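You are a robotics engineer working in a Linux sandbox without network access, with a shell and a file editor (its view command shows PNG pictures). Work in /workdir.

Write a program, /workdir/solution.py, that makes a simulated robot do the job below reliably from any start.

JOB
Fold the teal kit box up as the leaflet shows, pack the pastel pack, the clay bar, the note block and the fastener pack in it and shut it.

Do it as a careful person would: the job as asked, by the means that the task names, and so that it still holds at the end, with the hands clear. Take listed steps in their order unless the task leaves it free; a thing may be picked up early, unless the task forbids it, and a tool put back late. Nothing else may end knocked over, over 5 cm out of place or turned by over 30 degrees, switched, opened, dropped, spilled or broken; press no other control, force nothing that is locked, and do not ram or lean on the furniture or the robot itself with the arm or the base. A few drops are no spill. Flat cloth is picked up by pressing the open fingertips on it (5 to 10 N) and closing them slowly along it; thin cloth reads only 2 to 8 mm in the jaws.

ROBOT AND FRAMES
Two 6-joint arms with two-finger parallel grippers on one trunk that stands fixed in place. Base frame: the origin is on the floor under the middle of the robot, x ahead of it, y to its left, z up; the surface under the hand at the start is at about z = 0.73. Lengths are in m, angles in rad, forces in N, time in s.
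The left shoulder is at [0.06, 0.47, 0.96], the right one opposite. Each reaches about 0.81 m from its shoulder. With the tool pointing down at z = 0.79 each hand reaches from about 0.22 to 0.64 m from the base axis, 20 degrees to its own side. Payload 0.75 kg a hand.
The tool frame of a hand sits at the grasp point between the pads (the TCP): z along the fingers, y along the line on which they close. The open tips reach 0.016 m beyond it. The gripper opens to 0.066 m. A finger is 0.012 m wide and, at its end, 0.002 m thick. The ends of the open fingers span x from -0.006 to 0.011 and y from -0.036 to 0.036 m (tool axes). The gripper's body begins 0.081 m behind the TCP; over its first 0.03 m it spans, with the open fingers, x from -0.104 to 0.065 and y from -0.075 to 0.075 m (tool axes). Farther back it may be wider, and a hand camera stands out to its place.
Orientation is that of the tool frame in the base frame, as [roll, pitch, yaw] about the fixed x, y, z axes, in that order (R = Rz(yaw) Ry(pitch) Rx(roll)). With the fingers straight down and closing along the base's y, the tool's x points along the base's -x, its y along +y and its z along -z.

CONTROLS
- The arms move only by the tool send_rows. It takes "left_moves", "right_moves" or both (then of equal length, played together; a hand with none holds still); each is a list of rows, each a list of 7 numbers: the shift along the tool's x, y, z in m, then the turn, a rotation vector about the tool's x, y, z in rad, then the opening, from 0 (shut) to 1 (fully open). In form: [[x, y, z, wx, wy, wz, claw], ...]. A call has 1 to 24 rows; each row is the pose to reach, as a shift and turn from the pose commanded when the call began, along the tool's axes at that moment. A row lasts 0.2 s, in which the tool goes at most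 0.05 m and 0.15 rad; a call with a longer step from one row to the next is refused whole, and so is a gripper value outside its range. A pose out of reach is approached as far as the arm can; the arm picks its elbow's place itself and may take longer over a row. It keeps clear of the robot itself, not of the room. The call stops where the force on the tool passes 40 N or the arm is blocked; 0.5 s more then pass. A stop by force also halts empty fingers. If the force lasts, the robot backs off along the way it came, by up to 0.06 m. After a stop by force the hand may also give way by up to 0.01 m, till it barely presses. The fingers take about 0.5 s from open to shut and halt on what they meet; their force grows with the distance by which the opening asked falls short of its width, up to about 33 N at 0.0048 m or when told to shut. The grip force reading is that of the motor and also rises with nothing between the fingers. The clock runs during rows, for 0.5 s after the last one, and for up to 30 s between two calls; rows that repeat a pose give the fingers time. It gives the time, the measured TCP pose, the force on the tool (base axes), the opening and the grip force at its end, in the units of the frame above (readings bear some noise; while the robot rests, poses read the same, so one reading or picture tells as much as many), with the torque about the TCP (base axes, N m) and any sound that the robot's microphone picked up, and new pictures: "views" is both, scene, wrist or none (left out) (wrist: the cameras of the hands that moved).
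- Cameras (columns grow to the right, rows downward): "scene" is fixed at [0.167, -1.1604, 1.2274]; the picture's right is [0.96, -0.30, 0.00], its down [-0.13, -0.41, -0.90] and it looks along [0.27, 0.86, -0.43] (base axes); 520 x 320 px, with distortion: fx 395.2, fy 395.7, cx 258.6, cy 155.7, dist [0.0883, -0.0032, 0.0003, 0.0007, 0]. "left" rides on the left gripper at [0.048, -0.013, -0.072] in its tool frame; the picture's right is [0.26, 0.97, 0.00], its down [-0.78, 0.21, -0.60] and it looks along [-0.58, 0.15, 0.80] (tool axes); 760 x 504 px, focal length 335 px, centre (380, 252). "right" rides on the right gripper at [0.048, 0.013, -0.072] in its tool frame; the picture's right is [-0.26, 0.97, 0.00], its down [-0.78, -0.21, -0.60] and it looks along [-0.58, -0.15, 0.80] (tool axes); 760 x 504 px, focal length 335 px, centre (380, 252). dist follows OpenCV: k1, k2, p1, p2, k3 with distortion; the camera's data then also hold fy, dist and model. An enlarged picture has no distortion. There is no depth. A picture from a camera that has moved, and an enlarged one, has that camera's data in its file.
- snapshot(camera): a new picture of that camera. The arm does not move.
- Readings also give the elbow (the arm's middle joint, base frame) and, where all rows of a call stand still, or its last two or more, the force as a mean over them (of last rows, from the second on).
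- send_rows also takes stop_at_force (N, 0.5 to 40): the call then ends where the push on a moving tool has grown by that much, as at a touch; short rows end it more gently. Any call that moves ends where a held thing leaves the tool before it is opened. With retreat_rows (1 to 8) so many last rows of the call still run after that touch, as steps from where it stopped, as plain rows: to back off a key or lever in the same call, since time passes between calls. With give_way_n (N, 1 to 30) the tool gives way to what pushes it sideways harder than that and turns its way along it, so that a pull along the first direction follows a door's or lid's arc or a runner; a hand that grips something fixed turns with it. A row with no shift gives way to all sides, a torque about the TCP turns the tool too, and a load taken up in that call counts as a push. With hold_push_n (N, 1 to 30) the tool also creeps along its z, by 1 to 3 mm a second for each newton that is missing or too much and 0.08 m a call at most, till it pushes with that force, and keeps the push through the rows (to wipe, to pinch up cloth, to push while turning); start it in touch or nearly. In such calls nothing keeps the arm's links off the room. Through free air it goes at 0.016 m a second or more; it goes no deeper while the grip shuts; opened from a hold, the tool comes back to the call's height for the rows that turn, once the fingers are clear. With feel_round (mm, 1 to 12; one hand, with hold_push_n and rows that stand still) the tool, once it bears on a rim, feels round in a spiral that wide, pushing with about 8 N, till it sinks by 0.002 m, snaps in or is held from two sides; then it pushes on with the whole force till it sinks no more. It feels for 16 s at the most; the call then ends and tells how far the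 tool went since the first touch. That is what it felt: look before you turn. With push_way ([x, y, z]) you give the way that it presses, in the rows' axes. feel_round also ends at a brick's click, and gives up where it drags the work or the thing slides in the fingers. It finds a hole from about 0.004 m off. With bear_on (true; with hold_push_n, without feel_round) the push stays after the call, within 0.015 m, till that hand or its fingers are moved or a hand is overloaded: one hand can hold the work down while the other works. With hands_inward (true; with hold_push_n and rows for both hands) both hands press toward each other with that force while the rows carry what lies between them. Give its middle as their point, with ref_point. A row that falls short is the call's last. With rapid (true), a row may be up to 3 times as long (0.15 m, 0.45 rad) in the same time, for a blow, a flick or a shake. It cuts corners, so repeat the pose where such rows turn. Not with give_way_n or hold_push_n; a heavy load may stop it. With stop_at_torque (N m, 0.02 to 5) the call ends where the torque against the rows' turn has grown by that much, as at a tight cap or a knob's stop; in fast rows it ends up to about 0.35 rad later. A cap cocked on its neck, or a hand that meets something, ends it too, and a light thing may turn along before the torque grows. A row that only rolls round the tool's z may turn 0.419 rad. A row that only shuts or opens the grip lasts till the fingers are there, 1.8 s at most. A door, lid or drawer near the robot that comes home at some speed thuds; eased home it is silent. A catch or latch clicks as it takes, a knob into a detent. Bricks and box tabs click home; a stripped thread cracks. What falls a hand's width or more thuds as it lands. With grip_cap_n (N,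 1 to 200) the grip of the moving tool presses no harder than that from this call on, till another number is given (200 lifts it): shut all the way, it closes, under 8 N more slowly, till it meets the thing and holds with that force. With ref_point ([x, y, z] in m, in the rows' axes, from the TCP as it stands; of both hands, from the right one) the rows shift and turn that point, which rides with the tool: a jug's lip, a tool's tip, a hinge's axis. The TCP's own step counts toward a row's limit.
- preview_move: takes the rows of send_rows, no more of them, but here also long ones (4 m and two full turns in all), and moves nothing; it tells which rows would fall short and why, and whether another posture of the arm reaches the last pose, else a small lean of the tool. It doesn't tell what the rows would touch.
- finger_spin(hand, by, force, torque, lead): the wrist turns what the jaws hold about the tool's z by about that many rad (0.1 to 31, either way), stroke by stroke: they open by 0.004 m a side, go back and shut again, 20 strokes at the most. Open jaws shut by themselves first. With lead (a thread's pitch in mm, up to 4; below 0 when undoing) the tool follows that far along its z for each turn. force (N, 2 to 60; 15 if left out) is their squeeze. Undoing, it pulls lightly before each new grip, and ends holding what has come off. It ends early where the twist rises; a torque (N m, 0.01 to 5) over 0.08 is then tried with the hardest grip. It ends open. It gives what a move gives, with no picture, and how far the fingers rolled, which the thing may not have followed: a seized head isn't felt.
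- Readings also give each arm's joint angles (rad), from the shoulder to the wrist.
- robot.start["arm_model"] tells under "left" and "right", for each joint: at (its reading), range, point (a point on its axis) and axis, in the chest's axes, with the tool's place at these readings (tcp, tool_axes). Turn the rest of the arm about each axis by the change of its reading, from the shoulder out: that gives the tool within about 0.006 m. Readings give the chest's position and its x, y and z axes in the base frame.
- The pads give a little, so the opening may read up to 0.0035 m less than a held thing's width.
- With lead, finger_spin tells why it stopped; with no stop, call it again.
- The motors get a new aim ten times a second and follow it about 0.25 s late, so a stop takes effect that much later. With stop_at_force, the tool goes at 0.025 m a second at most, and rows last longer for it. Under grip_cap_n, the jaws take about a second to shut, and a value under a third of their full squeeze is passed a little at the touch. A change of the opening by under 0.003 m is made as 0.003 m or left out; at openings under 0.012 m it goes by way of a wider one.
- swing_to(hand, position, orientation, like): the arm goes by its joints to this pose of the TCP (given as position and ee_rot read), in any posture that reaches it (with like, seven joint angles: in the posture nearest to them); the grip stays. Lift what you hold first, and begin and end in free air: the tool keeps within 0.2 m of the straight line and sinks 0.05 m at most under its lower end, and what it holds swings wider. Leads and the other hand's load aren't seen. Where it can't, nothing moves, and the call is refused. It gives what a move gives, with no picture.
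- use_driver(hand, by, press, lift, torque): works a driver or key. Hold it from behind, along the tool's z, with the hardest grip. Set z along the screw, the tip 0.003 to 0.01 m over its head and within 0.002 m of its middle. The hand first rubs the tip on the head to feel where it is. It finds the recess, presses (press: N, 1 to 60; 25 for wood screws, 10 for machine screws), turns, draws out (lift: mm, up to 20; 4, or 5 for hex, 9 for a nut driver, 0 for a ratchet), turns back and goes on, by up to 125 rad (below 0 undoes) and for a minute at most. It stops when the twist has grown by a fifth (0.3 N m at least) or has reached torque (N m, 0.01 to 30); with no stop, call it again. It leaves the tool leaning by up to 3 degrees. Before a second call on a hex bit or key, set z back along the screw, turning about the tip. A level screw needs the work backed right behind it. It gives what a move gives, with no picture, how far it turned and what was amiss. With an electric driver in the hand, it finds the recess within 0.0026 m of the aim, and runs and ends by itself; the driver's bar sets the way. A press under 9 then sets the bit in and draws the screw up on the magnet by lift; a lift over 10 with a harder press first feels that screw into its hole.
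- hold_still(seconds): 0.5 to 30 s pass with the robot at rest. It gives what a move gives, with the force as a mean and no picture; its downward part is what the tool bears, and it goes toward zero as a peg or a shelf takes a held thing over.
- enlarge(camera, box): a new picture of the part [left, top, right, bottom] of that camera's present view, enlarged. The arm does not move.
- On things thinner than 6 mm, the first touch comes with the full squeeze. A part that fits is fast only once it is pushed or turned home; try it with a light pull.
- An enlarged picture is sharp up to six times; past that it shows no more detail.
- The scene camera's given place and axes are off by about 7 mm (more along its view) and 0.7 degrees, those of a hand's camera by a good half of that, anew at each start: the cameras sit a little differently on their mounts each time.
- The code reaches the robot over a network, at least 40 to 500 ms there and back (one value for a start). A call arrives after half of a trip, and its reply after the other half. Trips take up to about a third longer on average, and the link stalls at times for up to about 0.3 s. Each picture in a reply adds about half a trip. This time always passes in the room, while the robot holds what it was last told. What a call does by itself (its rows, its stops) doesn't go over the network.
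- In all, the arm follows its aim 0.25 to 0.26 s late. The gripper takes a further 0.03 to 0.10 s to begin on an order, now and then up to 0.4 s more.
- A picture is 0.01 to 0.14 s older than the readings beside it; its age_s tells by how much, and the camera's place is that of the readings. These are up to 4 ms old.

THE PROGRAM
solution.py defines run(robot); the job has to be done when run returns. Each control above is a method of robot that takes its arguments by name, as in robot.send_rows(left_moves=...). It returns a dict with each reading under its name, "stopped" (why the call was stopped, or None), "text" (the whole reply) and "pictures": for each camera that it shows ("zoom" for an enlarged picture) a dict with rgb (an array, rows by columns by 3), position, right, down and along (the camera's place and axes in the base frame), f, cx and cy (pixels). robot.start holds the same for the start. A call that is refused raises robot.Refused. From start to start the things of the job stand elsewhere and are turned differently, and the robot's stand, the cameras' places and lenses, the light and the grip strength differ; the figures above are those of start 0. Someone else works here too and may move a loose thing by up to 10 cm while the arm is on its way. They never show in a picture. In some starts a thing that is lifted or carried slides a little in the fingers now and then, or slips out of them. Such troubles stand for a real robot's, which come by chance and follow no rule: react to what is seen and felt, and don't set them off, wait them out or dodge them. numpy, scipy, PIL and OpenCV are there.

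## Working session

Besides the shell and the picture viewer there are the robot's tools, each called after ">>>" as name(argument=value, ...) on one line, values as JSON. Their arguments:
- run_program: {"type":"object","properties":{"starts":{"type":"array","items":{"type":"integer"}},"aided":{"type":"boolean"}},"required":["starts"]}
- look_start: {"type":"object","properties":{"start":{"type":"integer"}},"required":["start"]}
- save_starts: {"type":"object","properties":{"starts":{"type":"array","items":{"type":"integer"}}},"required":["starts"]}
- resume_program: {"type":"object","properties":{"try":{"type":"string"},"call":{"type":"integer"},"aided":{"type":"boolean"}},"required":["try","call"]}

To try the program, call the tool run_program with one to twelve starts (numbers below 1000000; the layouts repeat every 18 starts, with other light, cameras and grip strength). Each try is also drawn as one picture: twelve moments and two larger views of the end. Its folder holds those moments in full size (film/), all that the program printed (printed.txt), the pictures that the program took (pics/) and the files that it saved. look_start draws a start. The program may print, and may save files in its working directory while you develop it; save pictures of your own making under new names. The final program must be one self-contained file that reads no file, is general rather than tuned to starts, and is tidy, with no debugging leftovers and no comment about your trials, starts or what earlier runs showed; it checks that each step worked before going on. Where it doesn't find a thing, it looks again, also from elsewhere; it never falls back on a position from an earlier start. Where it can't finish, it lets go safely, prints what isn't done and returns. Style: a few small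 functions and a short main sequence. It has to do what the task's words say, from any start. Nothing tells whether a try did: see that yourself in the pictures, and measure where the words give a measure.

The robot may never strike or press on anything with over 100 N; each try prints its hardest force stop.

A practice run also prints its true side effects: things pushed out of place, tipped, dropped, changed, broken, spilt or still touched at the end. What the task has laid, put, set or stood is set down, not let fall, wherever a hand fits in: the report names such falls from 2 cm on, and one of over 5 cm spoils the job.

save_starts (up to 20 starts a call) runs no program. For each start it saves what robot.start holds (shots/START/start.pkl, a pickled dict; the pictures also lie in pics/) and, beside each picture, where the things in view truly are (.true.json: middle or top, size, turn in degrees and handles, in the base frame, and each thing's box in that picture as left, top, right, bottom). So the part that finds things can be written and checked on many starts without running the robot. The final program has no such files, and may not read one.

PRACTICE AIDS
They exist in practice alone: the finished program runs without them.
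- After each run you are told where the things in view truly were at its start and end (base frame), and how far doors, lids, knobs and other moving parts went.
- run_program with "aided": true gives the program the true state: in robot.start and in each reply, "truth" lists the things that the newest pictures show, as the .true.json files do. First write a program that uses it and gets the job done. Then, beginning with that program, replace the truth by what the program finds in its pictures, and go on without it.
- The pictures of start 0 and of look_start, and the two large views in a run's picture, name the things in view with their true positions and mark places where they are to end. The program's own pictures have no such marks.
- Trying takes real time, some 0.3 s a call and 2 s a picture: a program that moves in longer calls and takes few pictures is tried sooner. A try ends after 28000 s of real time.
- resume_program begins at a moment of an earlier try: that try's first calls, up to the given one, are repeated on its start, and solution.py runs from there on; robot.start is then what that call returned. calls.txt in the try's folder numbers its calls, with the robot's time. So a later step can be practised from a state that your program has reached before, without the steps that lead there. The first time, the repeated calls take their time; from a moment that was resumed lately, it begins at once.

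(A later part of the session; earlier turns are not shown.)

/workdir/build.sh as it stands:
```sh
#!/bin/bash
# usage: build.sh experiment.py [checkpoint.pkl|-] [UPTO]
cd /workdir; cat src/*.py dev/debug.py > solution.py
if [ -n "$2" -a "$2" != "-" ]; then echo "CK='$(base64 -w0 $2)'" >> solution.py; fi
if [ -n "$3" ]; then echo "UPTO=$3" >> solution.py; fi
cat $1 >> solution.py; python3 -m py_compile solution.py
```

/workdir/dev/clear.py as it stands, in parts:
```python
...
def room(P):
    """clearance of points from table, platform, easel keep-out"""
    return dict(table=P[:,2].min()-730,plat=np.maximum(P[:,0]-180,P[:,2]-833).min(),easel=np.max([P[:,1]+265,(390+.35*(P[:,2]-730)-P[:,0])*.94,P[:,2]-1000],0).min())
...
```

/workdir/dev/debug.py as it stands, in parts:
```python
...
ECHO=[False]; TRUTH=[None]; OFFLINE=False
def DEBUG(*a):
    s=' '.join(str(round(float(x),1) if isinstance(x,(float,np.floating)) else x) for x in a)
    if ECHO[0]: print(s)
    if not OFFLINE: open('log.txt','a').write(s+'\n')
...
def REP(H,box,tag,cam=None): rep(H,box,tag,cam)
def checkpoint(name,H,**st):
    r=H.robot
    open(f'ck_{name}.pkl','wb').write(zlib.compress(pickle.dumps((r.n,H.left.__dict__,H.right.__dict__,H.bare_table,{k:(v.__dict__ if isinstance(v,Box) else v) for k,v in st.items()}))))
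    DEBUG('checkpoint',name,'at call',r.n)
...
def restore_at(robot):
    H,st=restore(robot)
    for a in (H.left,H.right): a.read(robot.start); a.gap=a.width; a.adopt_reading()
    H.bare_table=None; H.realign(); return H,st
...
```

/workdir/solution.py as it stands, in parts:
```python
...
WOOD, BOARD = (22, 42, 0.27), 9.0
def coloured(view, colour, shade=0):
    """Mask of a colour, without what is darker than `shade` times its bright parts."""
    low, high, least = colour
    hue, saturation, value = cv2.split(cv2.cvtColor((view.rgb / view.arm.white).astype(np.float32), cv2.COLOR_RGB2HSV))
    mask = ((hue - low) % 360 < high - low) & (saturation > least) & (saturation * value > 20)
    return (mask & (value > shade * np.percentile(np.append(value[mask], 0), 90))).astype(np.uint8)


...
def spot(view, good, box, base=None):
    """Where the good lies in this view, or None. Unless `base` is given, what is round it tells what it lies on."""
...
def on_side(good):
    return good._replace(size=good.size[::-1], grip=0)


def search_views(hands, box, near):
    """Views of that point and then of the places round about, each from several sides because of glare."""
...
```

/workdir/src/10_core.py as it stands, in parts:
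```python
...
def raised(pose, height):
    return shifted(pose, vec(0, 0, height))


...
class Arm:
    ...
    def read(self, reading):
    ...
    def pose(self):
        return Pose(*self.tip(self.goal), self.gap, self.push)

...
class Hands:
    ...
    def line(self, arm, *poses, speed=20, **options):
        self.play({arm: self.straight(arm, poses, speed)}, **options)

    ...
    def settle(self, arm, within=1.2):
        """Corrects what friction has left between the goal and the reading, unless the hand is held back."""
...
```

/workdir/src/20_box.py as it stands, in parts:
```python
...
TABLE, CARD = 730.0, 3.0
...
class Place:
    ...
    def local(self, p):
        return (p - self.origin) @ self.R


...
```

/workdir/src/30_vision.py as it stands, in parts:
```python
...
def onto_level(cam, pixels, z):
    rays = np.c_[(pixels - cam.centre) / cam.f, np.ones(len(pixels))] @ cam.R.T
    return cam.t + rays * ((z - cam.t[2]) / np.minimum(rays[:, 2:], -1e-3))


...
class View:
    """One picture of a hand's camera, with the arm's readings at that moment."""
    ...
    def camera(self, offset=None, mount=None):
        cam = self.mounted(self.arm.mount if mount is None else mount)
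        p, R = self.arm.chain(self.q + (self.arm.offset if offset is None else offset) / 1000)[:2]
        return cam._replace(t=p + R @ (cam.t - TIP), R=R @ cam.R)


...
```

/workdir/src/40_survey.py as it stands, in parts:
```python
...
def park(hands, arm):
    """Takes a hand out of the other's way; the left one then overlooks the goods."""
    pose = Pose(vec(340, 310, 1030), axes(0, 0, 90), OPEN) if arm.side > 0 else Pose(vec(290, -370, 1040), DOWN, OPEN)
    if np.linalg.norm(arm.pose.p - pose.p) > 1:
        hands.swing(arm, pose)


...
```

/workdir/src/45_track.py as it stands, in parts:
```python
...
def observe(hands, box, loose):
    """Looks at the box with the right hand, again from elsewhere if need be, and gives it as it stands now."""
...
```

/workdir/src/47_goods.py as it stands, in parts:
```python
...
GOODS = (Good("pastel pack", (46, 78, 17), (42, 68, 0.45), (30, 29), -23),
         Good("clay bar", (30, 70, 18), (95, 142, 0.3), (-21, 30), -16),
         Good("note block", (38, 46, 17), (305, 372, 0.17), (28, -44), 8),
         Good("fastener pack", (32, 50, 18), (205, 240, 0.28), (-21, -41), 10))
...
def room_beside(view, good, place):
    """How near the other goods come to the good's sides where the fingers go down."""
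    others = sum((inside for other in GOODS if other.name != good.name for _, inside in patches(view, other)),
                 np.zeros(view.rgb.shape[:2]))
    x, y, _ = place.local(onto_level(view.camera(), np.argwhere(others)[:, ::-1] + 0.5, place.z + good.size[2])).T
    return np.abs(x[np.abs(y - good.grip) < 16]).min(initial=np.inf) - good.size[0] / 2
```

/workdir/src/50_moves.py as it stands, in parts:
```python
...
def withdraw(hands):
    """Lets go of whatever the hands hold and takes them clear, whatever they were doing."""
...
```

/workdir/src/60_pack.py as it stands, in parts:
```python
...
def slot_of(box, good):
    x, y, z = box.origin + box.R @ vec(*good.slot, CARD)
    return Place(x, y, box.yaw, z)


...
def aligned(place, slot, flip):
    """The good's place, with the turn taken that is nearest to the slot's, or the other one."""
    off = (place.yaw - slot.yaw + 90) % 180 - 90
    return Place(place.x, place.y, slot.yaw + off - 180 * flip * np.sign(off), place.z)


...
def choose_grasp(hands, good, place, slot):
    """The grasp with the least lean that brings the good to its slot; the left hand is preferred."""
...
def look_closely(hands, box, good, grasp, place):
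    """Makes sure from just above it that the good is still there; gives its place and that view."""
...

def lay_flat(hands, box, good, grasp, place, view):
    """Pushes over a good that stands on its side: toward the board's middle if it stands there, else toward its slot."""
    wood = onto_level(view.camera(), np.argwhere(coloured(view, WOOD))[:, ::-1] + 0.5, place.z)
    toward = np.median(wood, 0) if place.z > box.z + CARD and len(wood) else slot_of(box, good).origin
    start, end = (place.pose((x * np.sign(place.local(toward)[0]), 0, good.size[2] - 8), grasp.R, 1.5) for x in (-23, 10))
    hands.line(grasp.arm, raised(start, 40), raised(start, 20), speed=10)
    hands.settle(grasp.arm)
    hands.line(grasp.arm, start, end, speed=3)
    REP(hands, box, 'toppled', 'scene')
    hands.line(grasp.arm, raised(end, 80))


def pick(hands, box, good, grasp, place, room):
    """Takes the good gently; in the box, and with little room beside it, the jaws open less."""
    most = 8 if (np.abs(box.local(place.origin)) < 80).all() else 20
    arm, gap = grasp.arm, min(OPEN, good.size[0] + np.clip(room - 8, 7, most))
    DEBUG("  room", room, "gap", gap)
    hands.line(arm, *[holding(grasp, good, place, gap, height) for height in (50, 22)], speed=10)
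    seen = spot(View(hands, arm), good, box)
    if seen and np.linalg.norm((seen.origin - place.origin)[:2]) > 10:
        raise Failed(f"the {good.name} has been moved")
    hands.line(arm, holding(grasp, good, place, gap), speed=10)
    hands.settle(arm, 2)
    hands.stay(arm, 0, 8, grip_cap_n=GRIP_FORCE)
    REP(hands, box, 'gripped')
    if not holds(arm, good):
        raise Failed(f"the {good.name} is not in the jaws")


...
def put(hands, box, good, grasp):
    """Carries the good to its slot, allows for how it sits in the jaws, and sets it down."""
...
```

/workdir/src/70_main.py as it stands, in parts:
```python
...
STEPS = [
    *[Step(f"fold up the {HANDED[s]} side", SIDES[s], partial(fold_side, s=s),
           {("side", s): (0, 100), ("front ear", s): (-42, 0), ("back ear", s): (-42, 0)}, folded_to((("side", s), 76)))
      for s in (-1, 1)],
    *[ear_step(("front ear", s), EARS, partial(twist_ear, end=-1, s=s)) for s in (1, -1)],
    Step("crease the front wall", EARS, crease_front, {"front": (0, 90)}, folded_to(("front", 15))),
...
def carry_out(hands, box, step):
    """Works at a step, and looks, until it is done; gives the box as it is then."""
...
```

>>> run_program(starts=[4024], aided=true)

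```text
start 4024: the program ran to its end; ended at 1679 s after 886 calls; force stops 0; side effects: none; picture: runs/087_start4024/film.png
truly, at the start (base frame, m): teal kit box middle [0.357, -0.181, 0.731], turned -70.0 degrees; pastel pack middle [0.419, 0.13, 0.747], turned -94.0 degrees; teal kit box inside top [0.359, -0.181, 0.733], turned -70.0 degrees; clay bar middle [0.329, 0.137, 0.748], turned -94.0 degrees; note block middle [0.411, 0.028, 0.747], turned -94.0 degrees; fastener pack middle [0.321, 0.034, 0.748], turned -94.0 degrees; school goods board middle [0.37, 0.089, 0.734], turned -94.0 degrees; teal kit box left back ear middle [0.404, -0.055, 0.731], turned to 0.0 degrees (shut 90.0, open 0.0); teal kit box left lid wing middle [0.489, -0.035, 0.731], turned to 0.0 degrees (shut 90.0, open 0.0); teal kit box right side middle [0.392, -0.278, 0.731], turned to 0.0 degrees (shut 90.0, open 0.0); teal kit box front wall middle [0.274, -0.212, 0.731], turned to -0.0 degrees (shut 90.0, open 0.0); teal kit box right front ear middle [0.307, -0.309, 0.731], turned to -0.0 degrees (shut 90.0, open 0.0); teal kit box wall top middle [0.251, -0.22, 0.731], turned to -0.0 degrees (shut 90.0, open 0.0); teal kit box inner wall middle [0.228, -0.228, 0.731], turned to 0.0 degrees (shut 90.0, open 0.0); teal kit box back wall middle [0.44, -0.151, 0.731], turned to -0.0 degrees (shut 90.0, open 0.0); teal kit box left side middle [0.322, -0.084, 0.731], turned to 0.0 degrees (shut 90.0, open 0.0)
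truly, at the end (base frame, m): teal kit box middle [0.33, -0.104, 0.731], turned -93.0 degrees; pastel pack middle [0.365, -0.078, 0.741], turned -93.0 degrees; teal kit box inside top [0.332, -0.104, 0.733], turned -93.0 degrees; clay bar middle [0.31, -0.067, 0.742], turned -93.0 degrees; note block middle [0.354, -0.147, 0.741], turned -94.0 degrees; fastener pack middle [0.308, -0.143, 0.742], turned -93.0 degrees; teal kit box wall top middle [0.267, -0.101, 0.774], turned to 90.8 degrees (shut 90.0, open 0.0); teal kit box lid middle [0.337, -0.104, 0.773], turned to 94.1 degrees (shut 90.0, open 0.0); teal kit box lid flap middle [0.275, -0.101, 0.754], turned to 85.6 degrees (shut 90.0, open 0.0); teal kit box inner wall middle [0.271, -0.101, 0.753], turned to 88.2 degrees (shut 90.0, open 0.0); teal kit box front wall middle [0.263, -0.101, 0.753], turned to 89.3 degrees (shut 90.0, open 0.0); teal kit box left lid wing middle [0.338, -0.027, 0.757], turned to 90.0 degrees (shut 90.0, open 0.0); teal kit box left side middle [0.334, -0.022, 0.753], turned to 89.7 degrees (shut 90.0, open 0.0); teal kit box left back ear middle [0.395, -0.049, 0.753], turned to 92.3 degrees (shut 90.0, open 0.0); teal kit box right lid wing middle [0.331, -0.18, 0.757], turned to 92.0 degrees (shut 90.0, open 0.0); teal kit box back wall middle [0.398, -0.107, 0.753], turned to 87.5 degrees (shut 90.0, open 0.0)
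truly, parts that move: teal kit box left back ear turns from 90 (shut) to 0 (open) degrees: 0 at the start, -34 to 164.5 on the way, 92.3 at the end; teal kit box left lid wing turns from 90 (shut) to 0 (open) degrees: 0 at the start, -0.2 to 155.2 on the way, 90 at the end; teal kit box right side turns from 90 (shut) to 0 (open) degrees: 0 at the start, 0 to 151 on the way, 91.1 at the end; teal kit box front wall turns from 90 (shut) to 0 (open) degrees: -0 at the start, -0.1 to 90.7 on the way, 89.3 at the end; teal kit box right front ear turns from 90 (shut) to 0 (open) degrees: -0 at the start, -46 to 148 on the way, 89.5 at the end; teal kit box wall top turns from 90 (shut) to 0 (open) degrees: -0 at the start, -0 to 95.2 on the way, 90.8 at the end; teal kit box inner wall turns from 90 (shut) to 0 (open) degrees: 0 at the start, 0 to 111.2 on the way, 88.2 at the end; teal kit box back wall turns from 90 (shut) to 0 (open) degrees: -0 at the start, -1.9 to 90.6 on the way, 87.5 at the end
steps 20 failed tries 0 real s 1176
```

```bash
cd /workdir && d=runs/087_start4024; ls $d | grep -v -E "^fit|^spot" | tr '\n' ' '; echo; grep -n "== 15" -A75 $d/log.txt | grep -v "^.*fit" | cut -c1-190; sed -n '/== 1 /,/== 2 /p' $d/log.txt | cut -c1-220
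```

```text
calls.txt ck_0.pkl ck_1.pkl ck_10.pkl ck_11.pkl ck_12.pkl ck_13.pkl ck_14.pkl ck_15.pkl ck_16.pkl ck_17.pkl ck_18.pkl ck_19.pkl ck_2.pkl ck_20.pkl ck_3.pkl ck_4.pkl ck_5.pkl ck_6.pkl ck_7.pkl ck_8.pkl ck_9.pkl film film.png log.txt pics printed.txt solution.py 
135:== 15 pack the pastel pack
136-  bring 335.1 -101.7 -3.1 to 329 -100
137-  spot1 left pastel pack 423.0 131.8 86.2 741.0 [2.2 2.7]
138-  spot2 left pastel pack 420.5 138.0 86.5 732.0 [-37.6 -15. ]
139-  spot3 left pastel pack 422.4 132.5 86.4 741.0 [1.6 2. ]
140-  room -13.4 gap 53.0
141-  spot4 left pastel pack 420.3 139.8 86.3 732.0 [-37.6 -15.3]
142-  spot5 left pastel pack 422.6 132.8 86.1 741.0 [1.6 2.7]
143-[697] gripped:  box(-4 1 -1 y0 t0) |l 73 216 15 e -1 1 -1 F -2 1 3 w45.6 g7
144-[700] carried:  box(-4 1 -1 y0 t0) |l 31 7 62 e 1 1 -0 F 3 -2 -3 w45.6 g7
145-  spot6 left pastel pack 365.5 -69.9 86.9 786.5 [-37.1 -17.5]
146-  spot7 left pastel pack 367.0 -73.3 86.6 786.5 [2.  2.8]
148-[718] pack the pastel pack: LBE=95 box(-4 1 -1 y0 t0)
149-  spot8 right pastel pack 369.0 -75.9 86.1 732.0 [-35.3 -18.6]
150-  spot9 right pastel pack 370.2 -77.7 86.5 735.0 [1.4 1.7]
151-  lies pastel pack [ 3.8 -3.1  0. ] [ 10.6 -13.2   3. ] [57.1 65.1  3. ]
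152-checkpoint 16 at call 721
153-== 16 pack the clay bar
154-  bring 335.1 -101.8 -3.1 to 329 -100
155-  spot10 left clay bar 333.6 137.9 86.6 741.0 [ 0.5 -0.3]
156-  spot11 left clay bar 332.6 137.5 86.5 741.0 [ 0.2 -0.1]
157-  room inf gap 50.0
158-  spot12 left clay bar 336.2 122.7 8.9 732.0 [-21.8 -60. ]
159-  spot13 left clay bar 333.0 137.7 86.5 741.0 [0.4 0.3]
160-[734] gripped:  box(-4 1 -1 y0 t0) |l -16 222 15 e -0 -1 -1 F 2 -0 4 w29.6 g4
161-[735] carried:  box(-4 1 -1 y0 t0) |l -21 15 62 e 0 1 -0 F -6 11 1 w29.6 g4
162-  spot14 left clay bar 320.7 -74.3 8.8 786.8 [-24.9 -63.6]
163-  spot15 left clay bar 319.9 -85.5 86.8 786.8 [-22.6 -60.5]
164-  spot16 left clay bar 315.9 -71.4 87.0 786.8 [ 0.8 -4. ]
166-[753] pack the clay bar:  box(-4 1 -1 y0 t0)
167-  spot17 right clay bar 315.7 -66.4 86.8 735.0 [0.8 0.8]
168-  lies clay bar [-0.4  4.6  0. ] [-36.4  -0.4   3. ] [-6.3 69.6  3. ]
169-checkpoint 17 at call 756
170-== 17 pack the note block
171-  bring 335.1 -102.1 -3.2 to 329 -100
172-  spot18 left note block 418.8 26.4 87.5 741.0 [2.  4.9]
173-  spot19 right note block 418.8 25.1 86.2 741.0 [1.2 2.1]
174-  room 56.6 gap 58.0
175-  spot20 right note block 419.1 25.2 86.2 741.0 [1.7 2.2]
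176-[774] gripped:  box(-4 1 -1 y0 t0) |r 75 137 11 e -2 -3 -5 F -5 -7 3 w37.6 g4
177-[775] carried:  box(-4 1 -1 y0 t0) |r 27 -36 62 e -1 0 0 F 5 5 -3 w37.6 g4
178-  spot21 right note block 358.6 -147.1 86.5 787.4 [4.  5.6]
180-[791] pack the note block: RBE=85 box(-4 1 -1 y1 t0)
181-  spot22 right note block 360.8 -147.6 87.2 735.0 [0.9 1.4]
182-  lies note block [-3.4  0.7  0. ] [  5.2 -66.7   3. ] [ 44.1 -19.9   3. ]
183-checkpoint 18 at call 794
184-== 18 pack the fastener pack
185-  bring 337.5 -103.6 -1.7 to 329 -103.4
186-  spot23 left fastener pack 326.7 33.9 86.0 741.0 [0.4 1.7]
187-  spot24 left fastener pack 332.0 48.7 89.3 732.0 [-25.3 -35.4]
188-  spot25 left fastener pack 330.2 19.6 86.2 732.0 [-25.  -35.4]
189-  spot26 left fastener pack 326.5 34.8 86.5 741.0 [0.6 0.6]
190-  room inf gap 52.0
191-  spot27 left fastener pack 332.8 52.4 9.3 732.0 [-25.5 -41.4]
192-  spot28 left fastener pack 326.6 34.8 86.8 741.0 [0.8 0.9]
193-[813] gripped:  box(-4 1 -1 y1 t0) |l -14 150 15 e 1 2 -1 F -0 1 3 w31.5 g3
194-[814] carried:  box(-4 1 -1 y1 t0) |l -21 -31 62 e -0 0 0 F -7 13 1 w31.5 g3
195-  spot29 left fastener pack 314.5 -145.6 87.7 787.4 [1.4 2. ]
197-[832] pack the fastener pack:  box(-4 1 -1 y0 t0)
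198-  spot30 right fastener pack 314.8 -141.9 87.5 735.0 [ 1.2 -2.6]
199-  lies fastener pack [0.8 1.3 0. ] [-36.4 -64.8   3. ] [ -4.  -14.5   3. ]
200-checkpoint 19 at call 835
201-== 19 shut the lid
202-  bring 336.3 -103.0 -2.0 to 329 -103.2
203-[852] turned: back=59 inner=88 lid=38 top=93 box(-2 -0 -1 y0 t0) |l -63 37 30 e 0 -3 -1 F -2 3 12 w8.7 g16
204-[853] half: lid=52 box(-2 -0 -1 y0 t0) |l -63 37 30 e 0 -3 -1 F -1 3 13 w8.7 g16 |r -47 -16 117 e -1 -0 -1 F 5 5 -1 w65.7 g0
205-[860] stop: back=91 LLW=90 lid=55 RBE=90 top=91 box(-5 2 -1 y-1 t0) |l 83 26 32 e 1 1 -1 F 9 -8 -5 w1.5 g0 |r -53 -16 106 e 0 -1 0 F 4 4 -1 w65.7 g0
206-[861] tuck: back=88 lid=59 flap=69 box(-8 1 -1 y-3 t0) |l 82 26 32 e 0 1 -1 F 10 -9 -5 w1.5 g0 |r -39 -15 101 e -3 -0 -1 F -6 -5 2 w34.6 g0
207-[862] tuck: lid=63 flap=90 box(-7 1 -1 y-2 t0) |l 82 25 33 e 0 0 -0 F 11 -9 -5 w1.5 g0 |r -35 -15 88 e -2 0 1 F -2 1 4 w40.3 g1
208-[863] tuck: lid=69 flap=114 box(-6 -0 -1 y-1 t0) |l 80 25 34 e -2 -0 1 F 11 -7 -3 w1.1 g0 |r -28 -17 73 e -0 -1 -1 F -3 0 5 w44.1 g1
209-[864] tuck: lid=73 flap=117 box(-6 -0 -1 y-1 t0) |l 80 25 34 e -2 -0 1 F 12 -7 -4 w1.1 g0 |r -26 -16 64 e 1 -1 2 F -3 -1 6 w47.5 g1
210-[865] tuck: lid=80 flap=109 box(-5 -0 -1 y0 t0) |l 80 25 34 e -2 0 1 F 7 -4 -3 w1.1 g0 |r -27 -17 55 e 0 -1 0 F -2 -1 7 w53.2 g3
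== 1 fold up the left side
  bring 324.5 -168.8 17.6 to 310 -146.3
  fit5: 314.8 -148.7 -0.0  n=288/322
  bring 314.8 -148.7 -0.0 to 310 -145.1
[171] turned: LS=35 box(-6 1 -1 y0 t0) |l -19 88 28 e -4 1 -5 F -5 24 5 w57.4 g6 |r 9 -2 4 e -1 -2 0 F -1 -5 25 w0.8 g0
  fit6: 314.5 -148.5 0.1 LS=12 LFE=0 LBE=1 n=287/320
[184] fold up the left side: LS=13 box(-6 0 -1 y-0 t0)
  bring 314.5 -148.5 0.1 to 310 -145.5
[197] turned: LBE=-9 LFE=-9 LS=140 box(-6 0 -1 y-0 t0) |l -16 45 31 e -1 1 2 F -3 8 15 w35.7 g1 |r 9 -1 4 e -1 -1 -0 F -2 -6 27 w1.1 g0
[199] set: LBE=-34 LFE=-34 LS=148 box(-6 0 -1 y1 t0) |l -16 44 29 e -1 -0 -0 F -2 9 14 w35.3 g0 |r 9 -1 4 e -1 -1 -0 F -2 -5 27 w1.1 g0
  fit7: 313.7 -148.9 0.2 LS=92 LFE=-14 LBE=-17 n=267/338
[212] fold up the left side: LBE=-16 LFE=-16 LS=88 box(-5 1 -1 y1 t0)
checkpoint 2 at call 212
== 2 turn in the left front ear
```

```bash
cd /workdir && python3 - <<'E'
p='src/47_goods.py'; s=open(p).read()
s=s.replace('''    return np.abs(x[np.abs(y - good.grip) < 16]).min(initial=np.inf) - good.size[0] / 2
''','''    room = np.abs(x[np.abs(y - good.grip) < 16]) - good.size[0] / 2
    return room[room > 0].min(initial=np.inf)
''')
open(p,'w').write(s)
E
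cat > dev/r1.py <<'E'
LOUD[0]=True
def goods(H):
    DEBUG('  TRUE',*[f"{k.split()[0]}({t['centre'][0]*1000:.0f} {t['centre'][1]*1000:.0f} {t['centre'][2]*1000:.0f} y{t['yaw']:.0f} t{t.get('tilt',0):.0f})" for k,t in H.robot.truth.items() if k in [g.name for g in GOODS]])
def run(robot):
    hands,st=restore_at(robot); box,k=st['box'],st['k']; ECHO[0]=True
    try:
        box=observe(hands,box,{}); goods(hands)
        while k<UPTO:
            DEBUG('==',k,STEPS[k].words); box=carry_out(hands,box,STEPS[k]); k+=1; goods(hands)
    except (Failed,robot.Refused) as error:
        withdraw(hands); DEBUG('STOPPED',k,error)
E
sed -n '735,756p' runs/086_start4024/calls.txt | awk '{printf "%s:%s  ", $1,$4} END{print ""}'; ./build.sh dev/r1.py runs/087_start4024/ck_17.pkl 19
```

```text
735:send_rows  736:swing_to  737:swing_to  738:send_rows  739:send_rows  740:send_rows  741:send_rows  742:snapshot  743:send_rows  744:send_rows  745:snapshot  746:snapshot  747:send_rows  748:send_rows  749:snapshot  750:snapshot  751:send_rows  752:send_rows  753:send_rows  754:send_rows  755:snapshot  756:send_rows  
```

>>> resume_program(try="086_start4024", call=749, aided=true)

```text
start 4024: the program ran to its end; ended at 1585 s after 90 calls; force stops 0; side effects: none; picture: runs/088_start4024/film.png
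truly, at the start (base frame, m): teal kit box middle [0.357, -0.181, 0.731], turned -70.0 degrees; pastel pack middle [0.419, 0.13, 0.747], turned -94.0 degrees; teal kit box inside top [0.359, -0.181, 0.733], turned -70.0 degrees; clay bar middle [0.329, 0.137, 0.748], turned -94.0 degrees; note block middle [0.411, 0.028, 0.747], turned -94.0 degrees; fastener pack middle [0.321, 0.034, 0.748], turned -94.0 degrees; school goods board middle [0.37, 0.089, 0.734], turned -94.0 degrees; teal kit box left back ear middle [0.404, -0.055, 0.731], turned to 0.0 degrees (shut 90.0, open 0.0); teal kit box left lid wing middle [0.489, -0.035, 0.731], turned to 0.0 degrees (shut 90.0, open 0.0); teal kit box right side middle [0.392, -0.278, 0.731], turned to 0.0 degrees (shut 90.0, open 0.0); teal kit box front wall middle [0.274, -0.212, 0.731], turned to -0.0 degrees (shut 90.0, open 0.0); teal kit box right front ear middle [0.307, -0.309, 0.731], turned to -0.0 degrees (shut 90.0, open 0.0); teal kit box wall top middle [0.251, -0.22, 0.731], turned to -0.0 degrees (shut 90.0, open 0.0); teal kit box inner wall middle [0.228, -0.228, 0.731], turned to 0.0 degrees (shut 90.0, open 0.0); teal kit box back wall middle [0.44, -0.151, 0.731], turned to -0.0 degrees (shut 90.0, open 0.0); teal kit box left side middle [0.322, -0.084, 0.731], turned to 0.0 degrees (shut 90.0, open 0.0)
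truly, at the end (base frame, m): teal kit box middle [0.335, -0.102, 0.731], turned -93.0 degrees; pastel pack middle [0.366, -0.076, 0.741], turned -93.0 degrees; teal kit box inside top [0.336, -0.102, 0.733], turned -93.0 degrees; clay bar middle [0.315, -0.07, 0.742], turned -93.0 degrees; note block middle [0.359, -0.145, 0.741], turned -93.0 degrees; fastener pack middle [0.314, -0.145, 0.742], turned -93.0 degrees; teal kit box wall top middle [0.271, -0.099, 0.774], turned to 92.8 degrees (shut 90.0, open 0.0); teal kit box right side middle [0.331, -0.183, 0.753], turned to 91.6 degrees (shut 90.0, open 0.0); teal kit box right back ear middle [0.397, -0.161, 0.752], turned to 85.4 degrees (shut 90.0, open 0.0); teal kit box inner wall middle [0.275, -0.099, 0.753], turned to 86.2 degrees (shut 90.0, open 0.0); teal kit box front wall middle [0.268, -0.099, 0.753], turned to 89.3 degrees (shut 90.0, open 0.0); teal kit box right lid wing middle [0.483, -0.185, 0.793], turned to 92.2 degrees (shut 90.0, open 0.0); teal kit box left back ear middle [0.398, -0.048, 0.753], turned to 94.9 degrees (shut 90.0, open 0.0); teal kit box lid flap middle [0.541, -0.111, 0.83], turned to 63.3 degrees (shut 90.0, open 0.0); teal kit box lid middle [0.493, -0.109, 0.778], turned to 20.6 degrees (shut 90.0, open 0.0); teal kit box left side middle [0.338, -0.021, 0.753], turned to 90.1 degrees (shut 90.0, open 0.0)
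truly, parts that move: teal kit box left back ear turns from 90 (shut) to 0 (open) degrees: 0 at the start, -36.5 to 160.3 on the way, 94.9 at the end; teal kit box left lid wing turns from 90 (shut) to 0 (open) degrees: 0 at the start, -0.3 to 154.3 on the way, 92.3 at the end; teal kit box right side turns from 90 (shut) to 0 (open) degrees: 0 at the start, 0 to 155 on the way, 91.6 at the end; teal kit box front wall turns from 90 (shut) to 0 (open) degrees: -0 at the start, -0.2 to 90.7 on the way, 89.3 at the end; teal kit box right front ear turns from 90 (shut) to 0 (open) degrees: -0 at the start, -60.5 to 148.4 on the way, 89.6 at the end; teal kit box wall top turns from 90 (shut) to 0 (open) degrees: -0 at the start, -0 to 94.2 on the way, 92.8 at the end; teal kit box inner wall turns from 90 (shut) to 0 (open) degrees: 0 at the start, 0 to 111.6 on the way, 86.2 at the end; teal kit box back wall turns from 90 (shut) to 0 (open) degrees: -0 at the start, -2.3 to 90.6 on the way, 14.6 at the end
  fit1: 337.6 -101.9 -3.7  n=342/427
  TRUE pastel(365 -76 741 y-94 t0) clay(314 -69 742 y-93 t0) note(412 28 747 y-94 t0) fastener(368 37 748 y-98 t0)
== 17 pack the note block
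  bring 337.6 -101.9 -3.7 to 329 -100
  spot1 left note block 416.7 26.5 87.1 741.0 [2.  6.4]
  spot2 right note block 417.2 26.6 85.7 741.0 [1.6 2.2]
  room 9.2 gap 45.0
  spot3 right note block 417.4 26.8 85.4 741.0 [1.5 2.3]
[783] gripped: back=15 front=89 inner=86 LBE=95 LFE=90? LLW=92 LS=90 lid=20 flap=63 RBE=89 RFE=90? RLW=92? RS=92? top=93 box(-5 1 -1 y1 t0) |r 69 141 13 e -2 -0 -3 F -3 -5 4 w37.6 g7
[787] carried:  box(-5 1 -1 y1 t0) |r 29 -37 63 e 1 -1 1 F -1 -1 2 w37.6 g6
  spot4 right note block 362.9 -148.3 86.6 787.9 [2.4 3.8]
  fit2: 339.2 -103.1 -2.8  n=351/430
[803] pack the note block: RBE=85 box(-4 1 -1 y-0 t0)
  spot5 right note block 362.7 -146.5 86.1 735.0 [0.7 1.4]
  lies note block [-2.4  1.8  0. ] [  6.2 -65.6   3. ] [ 45.  -18.9   3. ]
  TRUE pastel(366 -76 741 y-93 t0) clay(315 -70 742 y-93 t0) note(359 -145 741 y-93 t0) fastener(368 37 748 y-98 t0)
== 18 pack the fastener pack
  bring 339.2 -103.1 -2.8 to 329 -104.0
  spot6 left fastener pack 372.2 35.9 81.0 741.0 [-1.  -0.3]
  spot7 left fastener pack 378.8 49.2 82.8 732.0 [-25.2 -35.3]
  spot8 left fastener pack 374.4 20.7 82.9 732.0 [-24.9 -35.2]
  spot9 left fastener pack 372.0 35.9 81.5 741.0 [0.6 0.7]
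  room inf gap 52.0
  spot10 left fastener pack 371.8 35.9 81.6 741.0 [1.1 1. ]
[823] gripped:  box(-4 1 -1 y-0 t0) |l 28 148 16 e 1 -2 0 F 2 -0 -2 w31.5 g4
[825] carried:  box(-4 1 -1 y-0 t0) |l -21 -31 62 e -0 0 0 F -8 14 0 w31.5 g4
  spot11 left fastener pack 315.6 -141.6 86.5 787.2 [0.9 1.3]
  fit3: 339.3 -102.9 -2.9  n=345/426
[843] pack the fastener pack:  box(-4 1 -1 y-0 t0)
  spot12 right fastener pack 317.9 -142.5 85.8 735.0 [ 1.4 -5.1]
  spot13 right fastener pack 317.8 -145.2 86.3 735.0 [1.4 0.3]
  lies fastener pack [ 1.6 -2.3  0. ] [-35.7 -68.5   3. ] [ -3.  -18.1   3. ]
  TRUE pastel(366 -76 741 y-93 t0) clay(315 -70 742 y-93 t0) note(359 -145 741 y-93 t0) fastener(314 -145 742 y-93 t0)
```

```bash
cd /workdir && ./build.sh dev/r1.py runs/087_start4024/ck_18.pkl 19
```

```text
(no output)
```

>>> resume_program(try="086_start4024", call=790, aided=true)

```text
start 4024: the program ran to its end; ended at 3060 s after 966 calls; force stops 0; side effects: none; picture: runs/089_start4024/film.png
truly, at the start (base frame, m): teal kit box middle [0.357, -0.181, 0.731], turned -70.0 degrees; pastel pack middle [0.419, 0.13, 0.747], turned -94.0 degrees; teal kit box inside top [0.359, -0.181, 0.733], turned -70.0 degrees; clay bar middle [0.329, 0.137, 0.748], turned -94.0 degrees; note block middle [0.411, 0.028, 0.747], turned -94.0 degrees; fastener pack middle [0.321, 0.034, 0.748], turned -94.0 degrees; school goods board middle [0.37, 0.089, 0.734], turned -94.0 degrees; teal kit box left back ear middle [0.404, -0.055, 0.731], turned to 0.0 degrees (shut 90.0, open 0.0); teal kit box left lid wing middle [0.489, -0.035, 0.731], turned to 0.0 degrees (shut 90.0, open 0.0); teal kit box right side middle [0.392, -0.278, 0.731], turned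 to 0.0 degrees (shut 90.0, open 0.0); teal kit box front wall middle [0.274, -0.212, 0.731], turned to -0.0 degrees (shut 90.0, open 0.0); teal kit box right front ear middle [0.307, -0.309, 0.731], turned to -0.0 degrees (shut 90.0, open 0.0); teal kit box wall top middle [0.251, -0.22, 0.731], turned to -0.0 degrees (shut 90.0, open 0.0); teal kit box inner wall middle [0.228, -0.228, 0.731], turned to 0.0 degrees (shut 90.0, open 0.0); teal kit box back wall middle [0.44, -0.151, 0.731], turned to -0.0 degrees (shut 90.0, open 0.0); teal kit box left side middle [0.322, -0.084, 0.731], turned to 0.0 degrees (shut 90.0, open 0.0)
truly, at the end (base frame, m): teal kit box middle [0.337, -0.104, 0.731], turned -91.0 degrees; pastel pack middle [0.368, -0.077, 0.741], turned -91.0 degrees; teal kit box inside top [0.339, -0.104, 0.733], turned -91.0 degrees; clay bar middle [0.317, -0.072, 0.742], turned -91.0 degrees; note block middle [0.359, -0.146, 0.741], turned -93.0 degrees; fastener pack middle [0.37, 0.042, 0.755], turned -99.0 degrees; teal kit box right side middle [0.336, -0.185, 0.753], turned to 91.6 degrees (shut 90.0, open 0.0); teal kit box right lid wing middle [0.488, -0.183, 0.792], turned to 92.2 degrees (shut 90.0, open 0.0); teal kit box right back ear middle [0.402, -0.161, 0.752], turned to 85.4 degrees (shut 90.0, open 0.0); teal kit box wall top middle [0.274, -0.103, 0.774], turned to 92.8 degrees (shut 90.0, open 0.0); teal kit box inner wall middle [0.278, -0.103, 0.753], turned to 86.2 degrees (shut 90.0, open 0.0); teal kit box front wall middle [0.271, -0.103, 0.753], turned to 89.3 degrees (shut 90.0, open 0.0); kit box leaflet middle [0.547, -0.553, 0.863], turned -92.0 degrees; teal kit box back wall middle [0.425, -0.105, 0.737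], turned to 14.6 degrees (shut 90.0, open 0.0); teal kit box lid middle [0.496, -0.107, 0.778], turned to 20.5 degrees (shut 90.0, open 0.0); teal kit box lid flap middle [0.544, -0.107, 0.83], turned to 63.3 degrees (shut 90.0, open 0.0)
truly, parts that move: teal kit box left back ear turns from 90 (shut) to 0 (open) degrees: 0 at the start, 0 to 94.9 on the way, 94.9 at the end; teal kit box left lid wing turns from 90 (shut) to 0 (open) degrees: 0 at the start, 0 to 92.3 on the way, 92.3 at the end; teal kit box right side turns from 90 (shut) to 0 (open) degrees: 0 at the start, 0 to 91.6 on the way, 91.6 at the end; teal kit box front wall turns from 90 (shut) to 0 (open) degrees: -0 at the start, -0 to 89.3 on the way, 89.3 at the end; teal kit box right front ear turns from 90 (shut) to 0 (open) degrees: -0 at the start, -0 to -0 on the way, -0 at the end; teal kit box wall top turns from 90 (shut) to 0 (open) degrees: -0 at the start, -0 to 92.9 on the way, 92.8 at the end; teal kit box inner wall turns from 90 (shut) to 0 (open) degrees: 0 at the start, 0 to 86.2 on the way, 86.2 at the end; teal kit box back wall turns from 90 (shut) to 0 (open) degrees: -0 at the start, -0 to 14.8 on the way, 14.6 at the end
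t fastener pack 369.6 24.2 71.2 732.0 [-11.3 -37.8]
  spot134 right fastener pack 374.3 49.8 80.3 732.0 [-11.5 -36. ]
  spot135 right fastener pack 373.5 38.3 80.2 741.0 [0.2 1. ]
[1551] toppled:  box(-5 1 -1 y0 t0) |r 21 147 35 e 3 1 2 F 7 11 -3 w1.9 g0
  fit7: 341.6 -104.9 -1.1  n=363/440
[1561] pack the fastener pack:  box(-5 1 -1 y0 t0)
  spot136 left fastener pack 356.7 55.6 75.9 741.0 [-11.2 -11.4]
  spot137 left fastener pack 350.2 44.0 74.5 741.0 [-13.2   2.7]
  spot138 left fastener pack 355.6 60.6 63.7 741.0 [-13.8 -11.7]
  spot139 left fastener pack 345.6 43.6 74.5 741.0 [-11.8   4.5]
  spot140 left fastener pack 351.4 49.8 73.9 741.0 [-12.9   6.6]
  spot141 left fastener pack 351.4 49.8 73.9 741.0 [-12.9   6.6]
  spot142 left fastener pack 358.5 67.5 75.9 741.0 [  1.8 -13.3]
  spot143 left fastener pack 352.0 44.8 74.5 741.0 [-0.   0.3]
  lies fastener pack [ 28.5 190.9   6. ] [-14.2 121.7   9. ] [ 29.2 178.1   9. ]
  bring 341.6 -104.9 -1.1 to 329 -104.6
  spot144 left fastener pack 349.6 34.1 75.3 741.0 [-13.3   5.6]
  spot145 left fastener pack 475.4 389.0 5.5 732.0 [-22.9 -21.6]
  spot146 left fastener pack 350.0 43.5 74.7 741.0 [-13.2   2.5]
  spot147 left fastener pack 356.9 61.1 63.0 741.0 [-13.2 -10.1]
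  spot148 left fastener pack 345.2 43.6 73.8 741.0 [-12.2   4.5]
  spot149 left fastener pack 351.8 51.3 74.0 741.0 [-12.9   3.9]
  spot150 left fastener pack 351.8 51.3 74.0 741.0 [-12.9   3.9]
  spot151 left fastener pack 351.7 43.6 75.3 741.0 [-0.2  2.8]
  spot152 right fastener pack 347.2 30.5 61.7 732.0 [-11.7 -38.4]
  spot153 right fastener pack 354.7 55.4 74.5 732.0 [-11.4 -36.2]
  spot154 right fastener pack 352.4 44.1 74.2 741.0 [0.3 0.9]
[1690] toppled:  box(-5 1 -1 y0 t0) |r 15 148 32 e -2 1 -1 F -6 -9 2 w1.5 g0
  fit8: 341.9 -104.9 -1.2  n=364/449
[1701] pack the fastener pack:  box(-5 1 -1 y0 t0)
  spot155 left fastener pack 378.2 60.2 78.4 741.0 [-14.3 -19.4]
  spot156 left fastener pack 373.7 40.2 80.4 741.0 [-12.7   2.8]
  spot157 left fastener pack 373.8 34.3 79.6 741.0 [-14.8   3.4]
  spot158 left fastener pack 369.0 39.4 81.5 741.0 [-12.6   3.2]
  spot159 left fastener pack 375.3 45.7 79.9 741.0 [-12.9   6.8]
  spot160 left fastener pack 375.3 45.7 79.9 741.0 [-12.9   6.8]
  spot161 left fastener pack 378.9 71.8 78.4 741.0 [ -1.2 -20.9]
  spot162 left fastener pack 374.5 41.0 80.4 741.0 [0.4 0.4]
  lies fastener pack [ 50.6 187.6   6. ] [ 10.1 119.5   9. ] [ 49.1 173.7   9. ]
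STOPPED 18 the fastener pack has been moved
```

```bash
cd /workdir && python3 - <<'E'
p='src/60_pack.py'; s=open(p).read()
a=s.index('def lay_flat'); b=s.index('def pick(')
s=s[:a]+'''def lay_flat(hands, box, good, grasp, place, view):
    """Tips over a good that stands on its side, lifting its top edge as the fingers push: toward the board's middle or its slot."""
    wood = onto_level(view.camera(), np.argwhere(coloured(view, WOOD))[:, ::-1] + 0.5, place.z)
    toward = np.median(wood, 0) if place.z > box.z + CARD and len(wood) else slot_of(box, good).origin
    side = np.sign(place.local(toward)[0])
    way = [place.pose((side * x, 0, good.size[2] + z), grasp.R, 1.5) for x, z in ((-27, 15), (-27, -21), (-21, -21), (11, 1))]
    hands.line(grasp.arm, raised(way[0], 20), way[0], speed=10)
    hands.settle(grasp.arm)
    hands.line(grasp.arm, *way[1:], speed=3)
    REP(hands, box, 'toppled', 'scene')
    hands.line(grasp.arm, raised(way[-1], 80))


'''+s[b:]
open(p,'w').write(s)
E
cat > dev/r2.py <<'E'
LOUD[0]=True
def goods(H):
    ECHO[0]=True; DEBUG('  TRUE',*[f"{k.split()[0]}({t['centre'][0]*1000:.0f} {t['centre'][1]*1000:.0f} {t['centre'][2]*1000:.0f} y{t['yaw']:.0f} t{t.get('tilt',0):.0f})" for k,t in H.robot.truth.items() if k in [g.name for g in GOODS]]); ECHO[0]=False
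def quick_flat(hands,box,good):
    shape=on_side(good); place=next(filter(None,(spot(v,shape,box) for v in search_views(hands,box,(380,box.y+200))))); slot=slot_of(box,good)
    grasp=choose_grasp(hands,shape,place,slot); park(hands, hands.right if grasp.arm is hands.left else hands.left)
    place,view=look_closely(hands,box,shape,grasp,aligned(place,slot,grasp.flip)); ECHO[0]=True
    lay_flat(hands,box,shape,grasp,place,view); View(hands,grasp.arm); goods(hands)
def run(robot):
    hands,st=restore_at(robot); box,k=st['box'],st['k']
    box=observe(hands,box,{}); goods(hands)
    quick_flat(hands,box,GOODS[3])
E
./build.sh dev/r2.py runs/087_start4024/ck_18.pkl 19
```

```text
(no output)
```

>>> resume_program(try="086_start4024", call=790, aided=true)

```text
start 4024: the program ran to its end; ended at 1567 s after 34 calls; force stops 0; side effects: none; picture: runs/090_start4024/film.png
truly, at the start (base frame, m): teal kit box middle [0.357, -0.181, 0.731], turned -70.0 degrees; pastel pack middle [0.419, 0.13, 0.747], turned -94.0 degrees; teal kit box inside top [0.359, -0.181, 0.733], turned -70.0 degrees; clay bar middle [0.329, 0.137, 0.748], turned -94.0 degrees; note block middle [0.411, 0.028, 0.747], turned -94.0 degrees; fastener pack middle [0.321, 0.034, 0.748], turned -94.0 degrees; school goods board middle [0.37, 0.089, 0.734], turned -94.0 degrees; teal kit box left back ear middle [0.404, -0.055, 0.731], turned to 0.0 degrees (shut 90.0, open 0.0); teal kit box left lid wing middle [0.489, -0.035, 0.731], turned to 0.0 degrees (shut 90.0, open 0.0); teal kit box right side middle [0.392, -0.278, 0.731], turned to 0.0 degrees (shut 90.0, open 0.0); teal kit box front wall middle [0.274, -0.212, 0.731], turned to -0.0 degrees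 (shut 90.0, open 0.0); teal kit box right front ear middle [0.307, -0.309, 0.731], turned to -0.0 degrees (shut 90.0, open 0.0); teal kit box wall top middle [0.251, -0.22, 0.731], turned to -0.0 degrees (shut 90.0, open 0.0); teal kit box inner wall middle [0.228, -0.228, 0.731], turned to 0.0 degrees (shut 90.0, open 0.0); teal kit box back wall middle [0.44, -0.151, 0.731], turned to -0.0 degrees (shut 90.0, open 0.0); teal kit box left side middle [0.322, -0.084, 0.731], turned to 0.0 degrees (shut 90.0, open 0.0)
truly, at the end (base frame, m): teal kit box middle [0.337, -0.104, 0.731], turned -91.0 degrees; pastel pack middle [0.368, -0.077, 0.741], turned -91.0 degrees; teal kit box inside top [0.339, -0.104, 0.733], turned -91.0 degrees; clay bar middle [0.317, -0.072, 0.742], turned -91.0 degrees; note block middle [0.359, -0.146, 0.741], turned -93.0 degrees; fastener pack middle [0.336, 0.046, 0.748], turned -105.0 degrees; teal kit box left side middle [0.339, -0.022, 0.753], turned to 90.1 degrees (shut 90.0, open 0.0); school goods board middle [0.369, 0.091, 0.734], turned -94.0 degrees; teal kit box left lid wing middle [0.49, -0.03, 0.792], turned to 92.3 degrees (shut 90.0, open 0.0); teal kit box wall top middle [0.274, -0.103, 0.774], turned to 92.8 degrees (shut 90.0, open 0.0); teal kit box inner wall middle [0.278, -0.103, 0.753], turned to 86.2 degrees (shut 90.0, open 0.0); teal kit box front wall middle [0.271, -0.103, 0.753], turned to 89.3 degrees (shut 90.0, open 0.0); teal kit box back wall middle [0.425, -0.105, 0.737], turned to 14.6 degrees (shut 90.0, open 0.0); teal kit box lid middle [0.496, -0.107, 0.778], turned to 20.5 degrees (shut 90.0, open 0.0); teal kit box right back ear middle [0.402, -0.161, 0.752], turned to 85.4 degrees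 (shut 90.0, open 0.0); teal kit box lid flap middle [0.544, -0.107, 0.83], turned to 63.3 degrees (shut 90.0, open 0.0)
truly, parts that move: teal kit box left back ear turns from 90 (shut) to 0 (open) degrees: 0 at the start, 0 to 94.9 on the way, 94.9 at the end; teal kit box left lid wing turns from 90 (shut) to 0 (open) degrees: 0 at the start, 0 to 92.3 on the way, 92.3 at the end; teal kit box right side turns from 90 (shut) to 0 (open) degrees: 0 at the start, 0 to 91.6 on the way, 91.6 at the end; teal kit box front wall turns from 90 (shut) to 0 (open) degrees: -0 at the start, -0 to 89.3 on the way, 89.3 at the end; teal kit box right front ear turns from 90 (shut) to 0 (open) degrees: -0 at the start, -0 to -0 on the way, -0 at the end; teal kit box wall top turns from 90 (shut) to 0 (open) degrees: -0 at the start, -0 to 92.8 on the way, 92.8 at the end; teal kit box inner wall turns from 90 (shut) to 0 (open) degrees: 0 at the start, 0 to 86.2 on the way, 86.2 at the end; teal kit box back wall turns from 90 (shut) to 0 (open) degrees: -0 at the start, -0 to 14.6 on the way, 14.6 at the end
  TRUE pastel(368 -77 741 y-91 t0) clay(317 -72 742 y-91 t0) note(359 -146 741 y-93 t0) fastener(367 39 755 y-99 t90)
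[826] toppled: back=15 front=89 inner=86 LBE=95 LLW=92 LS=90 lid=20 flap=63? RBE=85 RLW=92? RS=92? top=93 box(-5 1 -1 y0 t0) |r 17 144 40 e 0 -0 -2 F 7 10 -4 w1.1 g0
  TRUE pastel(368 -77 741 y-91 t0) clay(317 -72 742 y-91 t0) note(359 -146 741 y-93 t0) fastener(336 46 748 y-105 t0)
```

```bash
cd /workdir && python3 - <<'E'
s=open('dev/r2.py').read()
s=s[:s.index('def run')]+'''
def stage(hands,box,good):
    shape=on_side(good)._replace(grip=10); place=next(filter(None,(spot(v,shape,box) for v in search_views(hands,box,(380,box.y+200))))); slot=slot_of(box,good)
    grasp=choose_grasp(hands,shape,place,slot); park(hands, hands.right if grasp.arm is hands.left else hands.left)
    place,view=look_closely(hands,box,shape,grasp,aligned(place,slot,grasp.flip))
    pick(hands,box,shape,grasp,place,99); put(hands,box,shape,grasp)
_lf=lay_flat
def lay_flat(hands,*a):
    _lf(hands,*a); View(hands,a[2].arm); goods(hands)
def run(robot):
    hands,st=restore_at(robot); box,k=st['box'],st['k']
    box=observe(hands,box,{}); stage(hands,box,GOODS[3]); box=observe(hands,box,{}); goods(hands); checkpoint('s',hands,box=box,k=18)
    try:
        while k<UPTO:
            box=carry_out(hands,box,STEPS[k]); k+=1; goods(hands)
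    except (Failed,robot.Refused) as error:
        withdraw(hands); print('STOPPED',k,error)
'''
open('dev/r3.py','w').write(s)
E
./build.sh dev/r3.py runs/087_start4024/ck_18.pkl 20
```

```text
(no output)
```

>>> resume_program(try="086_start4024", call=790, aided=true)

```text
start 4024: the program ran to its end; ended at 2755 s after 754 calls; force stops 0; side effects: none; picture: runs/091_start4024/film.png
truly, at the start (base frame, m): teal kit box middle [0.357, -0.181, 0.731], turned -70.0 degrees; pastel pack middle [0.419, 0.13, 0.747], turned -94.0 degrees; teal kit box inside top [0.359, -0.181, 0.733], turned -70.0 degrees; clay bar middle [0.329, 0.137, 0.748], turned -94.0 degrees; note block middle [0.411, 0.028, 0.747], turned -94.0 degrees; fastener pack middle [0.321, 0.034, 0.748], turned -94.0 degrees; school goods board middle [0.37, 0.089, 0.734], turned -94.0 degrees; teal kit box left back ear middle [0.404, -0.055, 0.731], turned to 0.0 degrees (shut 90.0, open 0.0); teal kit box left lid wing middle [0.489, -0.035, 0.731], turned to 0.0 degrees (shut 90.0, open 0.0); teal kit box right side middle [0.392, -0.278, 0.731], turned to 0.0 degrees (shut 90.0, open 0.0); teal kit box front wall middle [0.274, -0.212, 0.731], turned to -0.0 degrees (shut 90.0, open 0.0); teal kit box right front ear middle [0.307, -0.309, 0.731], turned to -0.0 degrees (shut 90.0, open 0.0); teal kit box wall top middle [0.251, -0.22, 0.731], turned to -0.0 degrees (shut 90.0, open 0.0); teal kit box inner wall middle [0.228, -0.228, 0.731], turned to 0.0 degrees (shut 90.0, open 0.0); teal kit box back wall middle [0.44, -0.151, 0.731], turned to -0.0 degrees (shut 90.0, open 0.0); teal kit box left side middle [0.322, -0.084, 0.731], turned to 0.0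 degrees (shut 90.0, open 0.0)
truly, at the end (base frame, m): teal kit box middle [0.345, -0.133, 0.731], turned -82.0 degrees; pastel pack middle [0.372, -0.1, 0.741], turned -84.0 degrees; teal kit box inside top [0.347, -0.133, 0.733], turned -82.0 degrees; clay bar middle [0.321, -0.098, 0.742], turned -85.0 degrees; note block middle [0.369, -0.168, 0.741], turned -86.0 degrees; fastener pack middle [0.309, -0.16, 0.742], turned -85.0 degrees; teal kit box wall top middle [0.282, -0.142, 0.774], turned to 92.2 degrees (shut 90.0, open 0.0); teal kit box right side middle [0.356, -0.213, 0.753], turned to 91.6 degrees (shut 90.0, open 0.0); teal kit box inner wall middle [0.286, -0.141, 0.753], turned to 86.9 degrees (shut 90.0, open 0.0); teal kit box front wall middle [0.279, -0.142, 0.753], turned to 89.3 degrees (shut 90.0, open 0.0); teal kit box right back ear middle [0.418, -0.18, 0.752], turned to 85.3 degrees (shut 90.0, open 0.0); teal kit box right lid wing middle [0.506, -0.188, 0.793], turned to 92.1 degrees (shut 90.0, open 0.0); teal kit box left back ear middle [0.398, -0.068, 0.753], turned to 94.8 degrees (shut 90.0, open 0.0); teal kit box left side middle [0.334, -0.052, 0.753], turned to 90.0 degrees (shut 90.0, open 0.0); teal kit box back wall middle [0.432, -0.121, 0.737], turned to 15.1 degrees (shut 90.0, open 0.0); teal kit box lid flap middle [0.549, -0.105, 0.831], turned to 63.2 degrees (shut 90.0, open 0.0)
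truly, parts that move: teal kit box left back ear turns from 90 (shut) to 0 (open) degrees: 0 at the start, 0 to 94.9 on the way, 94.8 at the end; teal kit box left lid wing turns from 90 (shut) to 0 (open) degrees: 0 at the start, 0 to 92.3 on the way, 92.2 at the end; teal kit box right side turns from 90 (shut) to 0 (open) degrees: 0 at the start, 0 to 91.6 on the way, 91.6 at the end; teal kit box front wall turns from 90 (shut) to 0 (open) degrees: -0 at the start, -0 to 90.6 on the way, 89.3 at the end; teal kit box right front ear turns from 90 (shut) to 0 (open) degrees: -0 at the start, -0 to 89.6 on the way, 89.6 at the end; teal kit box wall top turns from 90 (shut) to 0 (open) degrees: -0 at the start, -0 to 94 on the way, 92.2 at the end; teal kit box inner wall turns from 90 (shut) to 0 (open) degrees: 0 at the start, 0 to 88 on the way, 86.9 at the end; teal kit box back wall turns from 90 (shut) to 0 (open) degrees: -0 at the start, -0 to 15.2 on the way, 15.1 at the end
  TRUE pastel(368 -77 741 y-91 t0) clay(317 -72 742 y-91 t0) note(359 -146 741 y-93 t0) fastener(318 -145 749 y-91 t90)
  TRUE pastel(368 -77 741 y-91 t0) clay(317 -72 742 y-91 t0) note(357 -146 741 y-93 t0) fastener(311 -145 749 y-97 t90)
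  TRUE pastel(364 -82 741 y-95 t0) clay(313 -74 742 y-94 t0) note(353 -150 741 y-95 t0) fastener(323 -148 751 y-95 t131)
  TRUE pastel(360 -77 741 y-91 t0) clay(309 -72 742 y-90 t0) note(350 -145 741 y-92 t0) fastener(311 -138 749 y-99 t90)
  TRUE pastel(360 -77 741 y-91 t0) clay(309 -72 742 y-90 t0) note(349 -144 741 y-94 t0) fastener(290 -135 742 y-94 t0)
STOPPED 18 the fastener pack is not in the jaws
```

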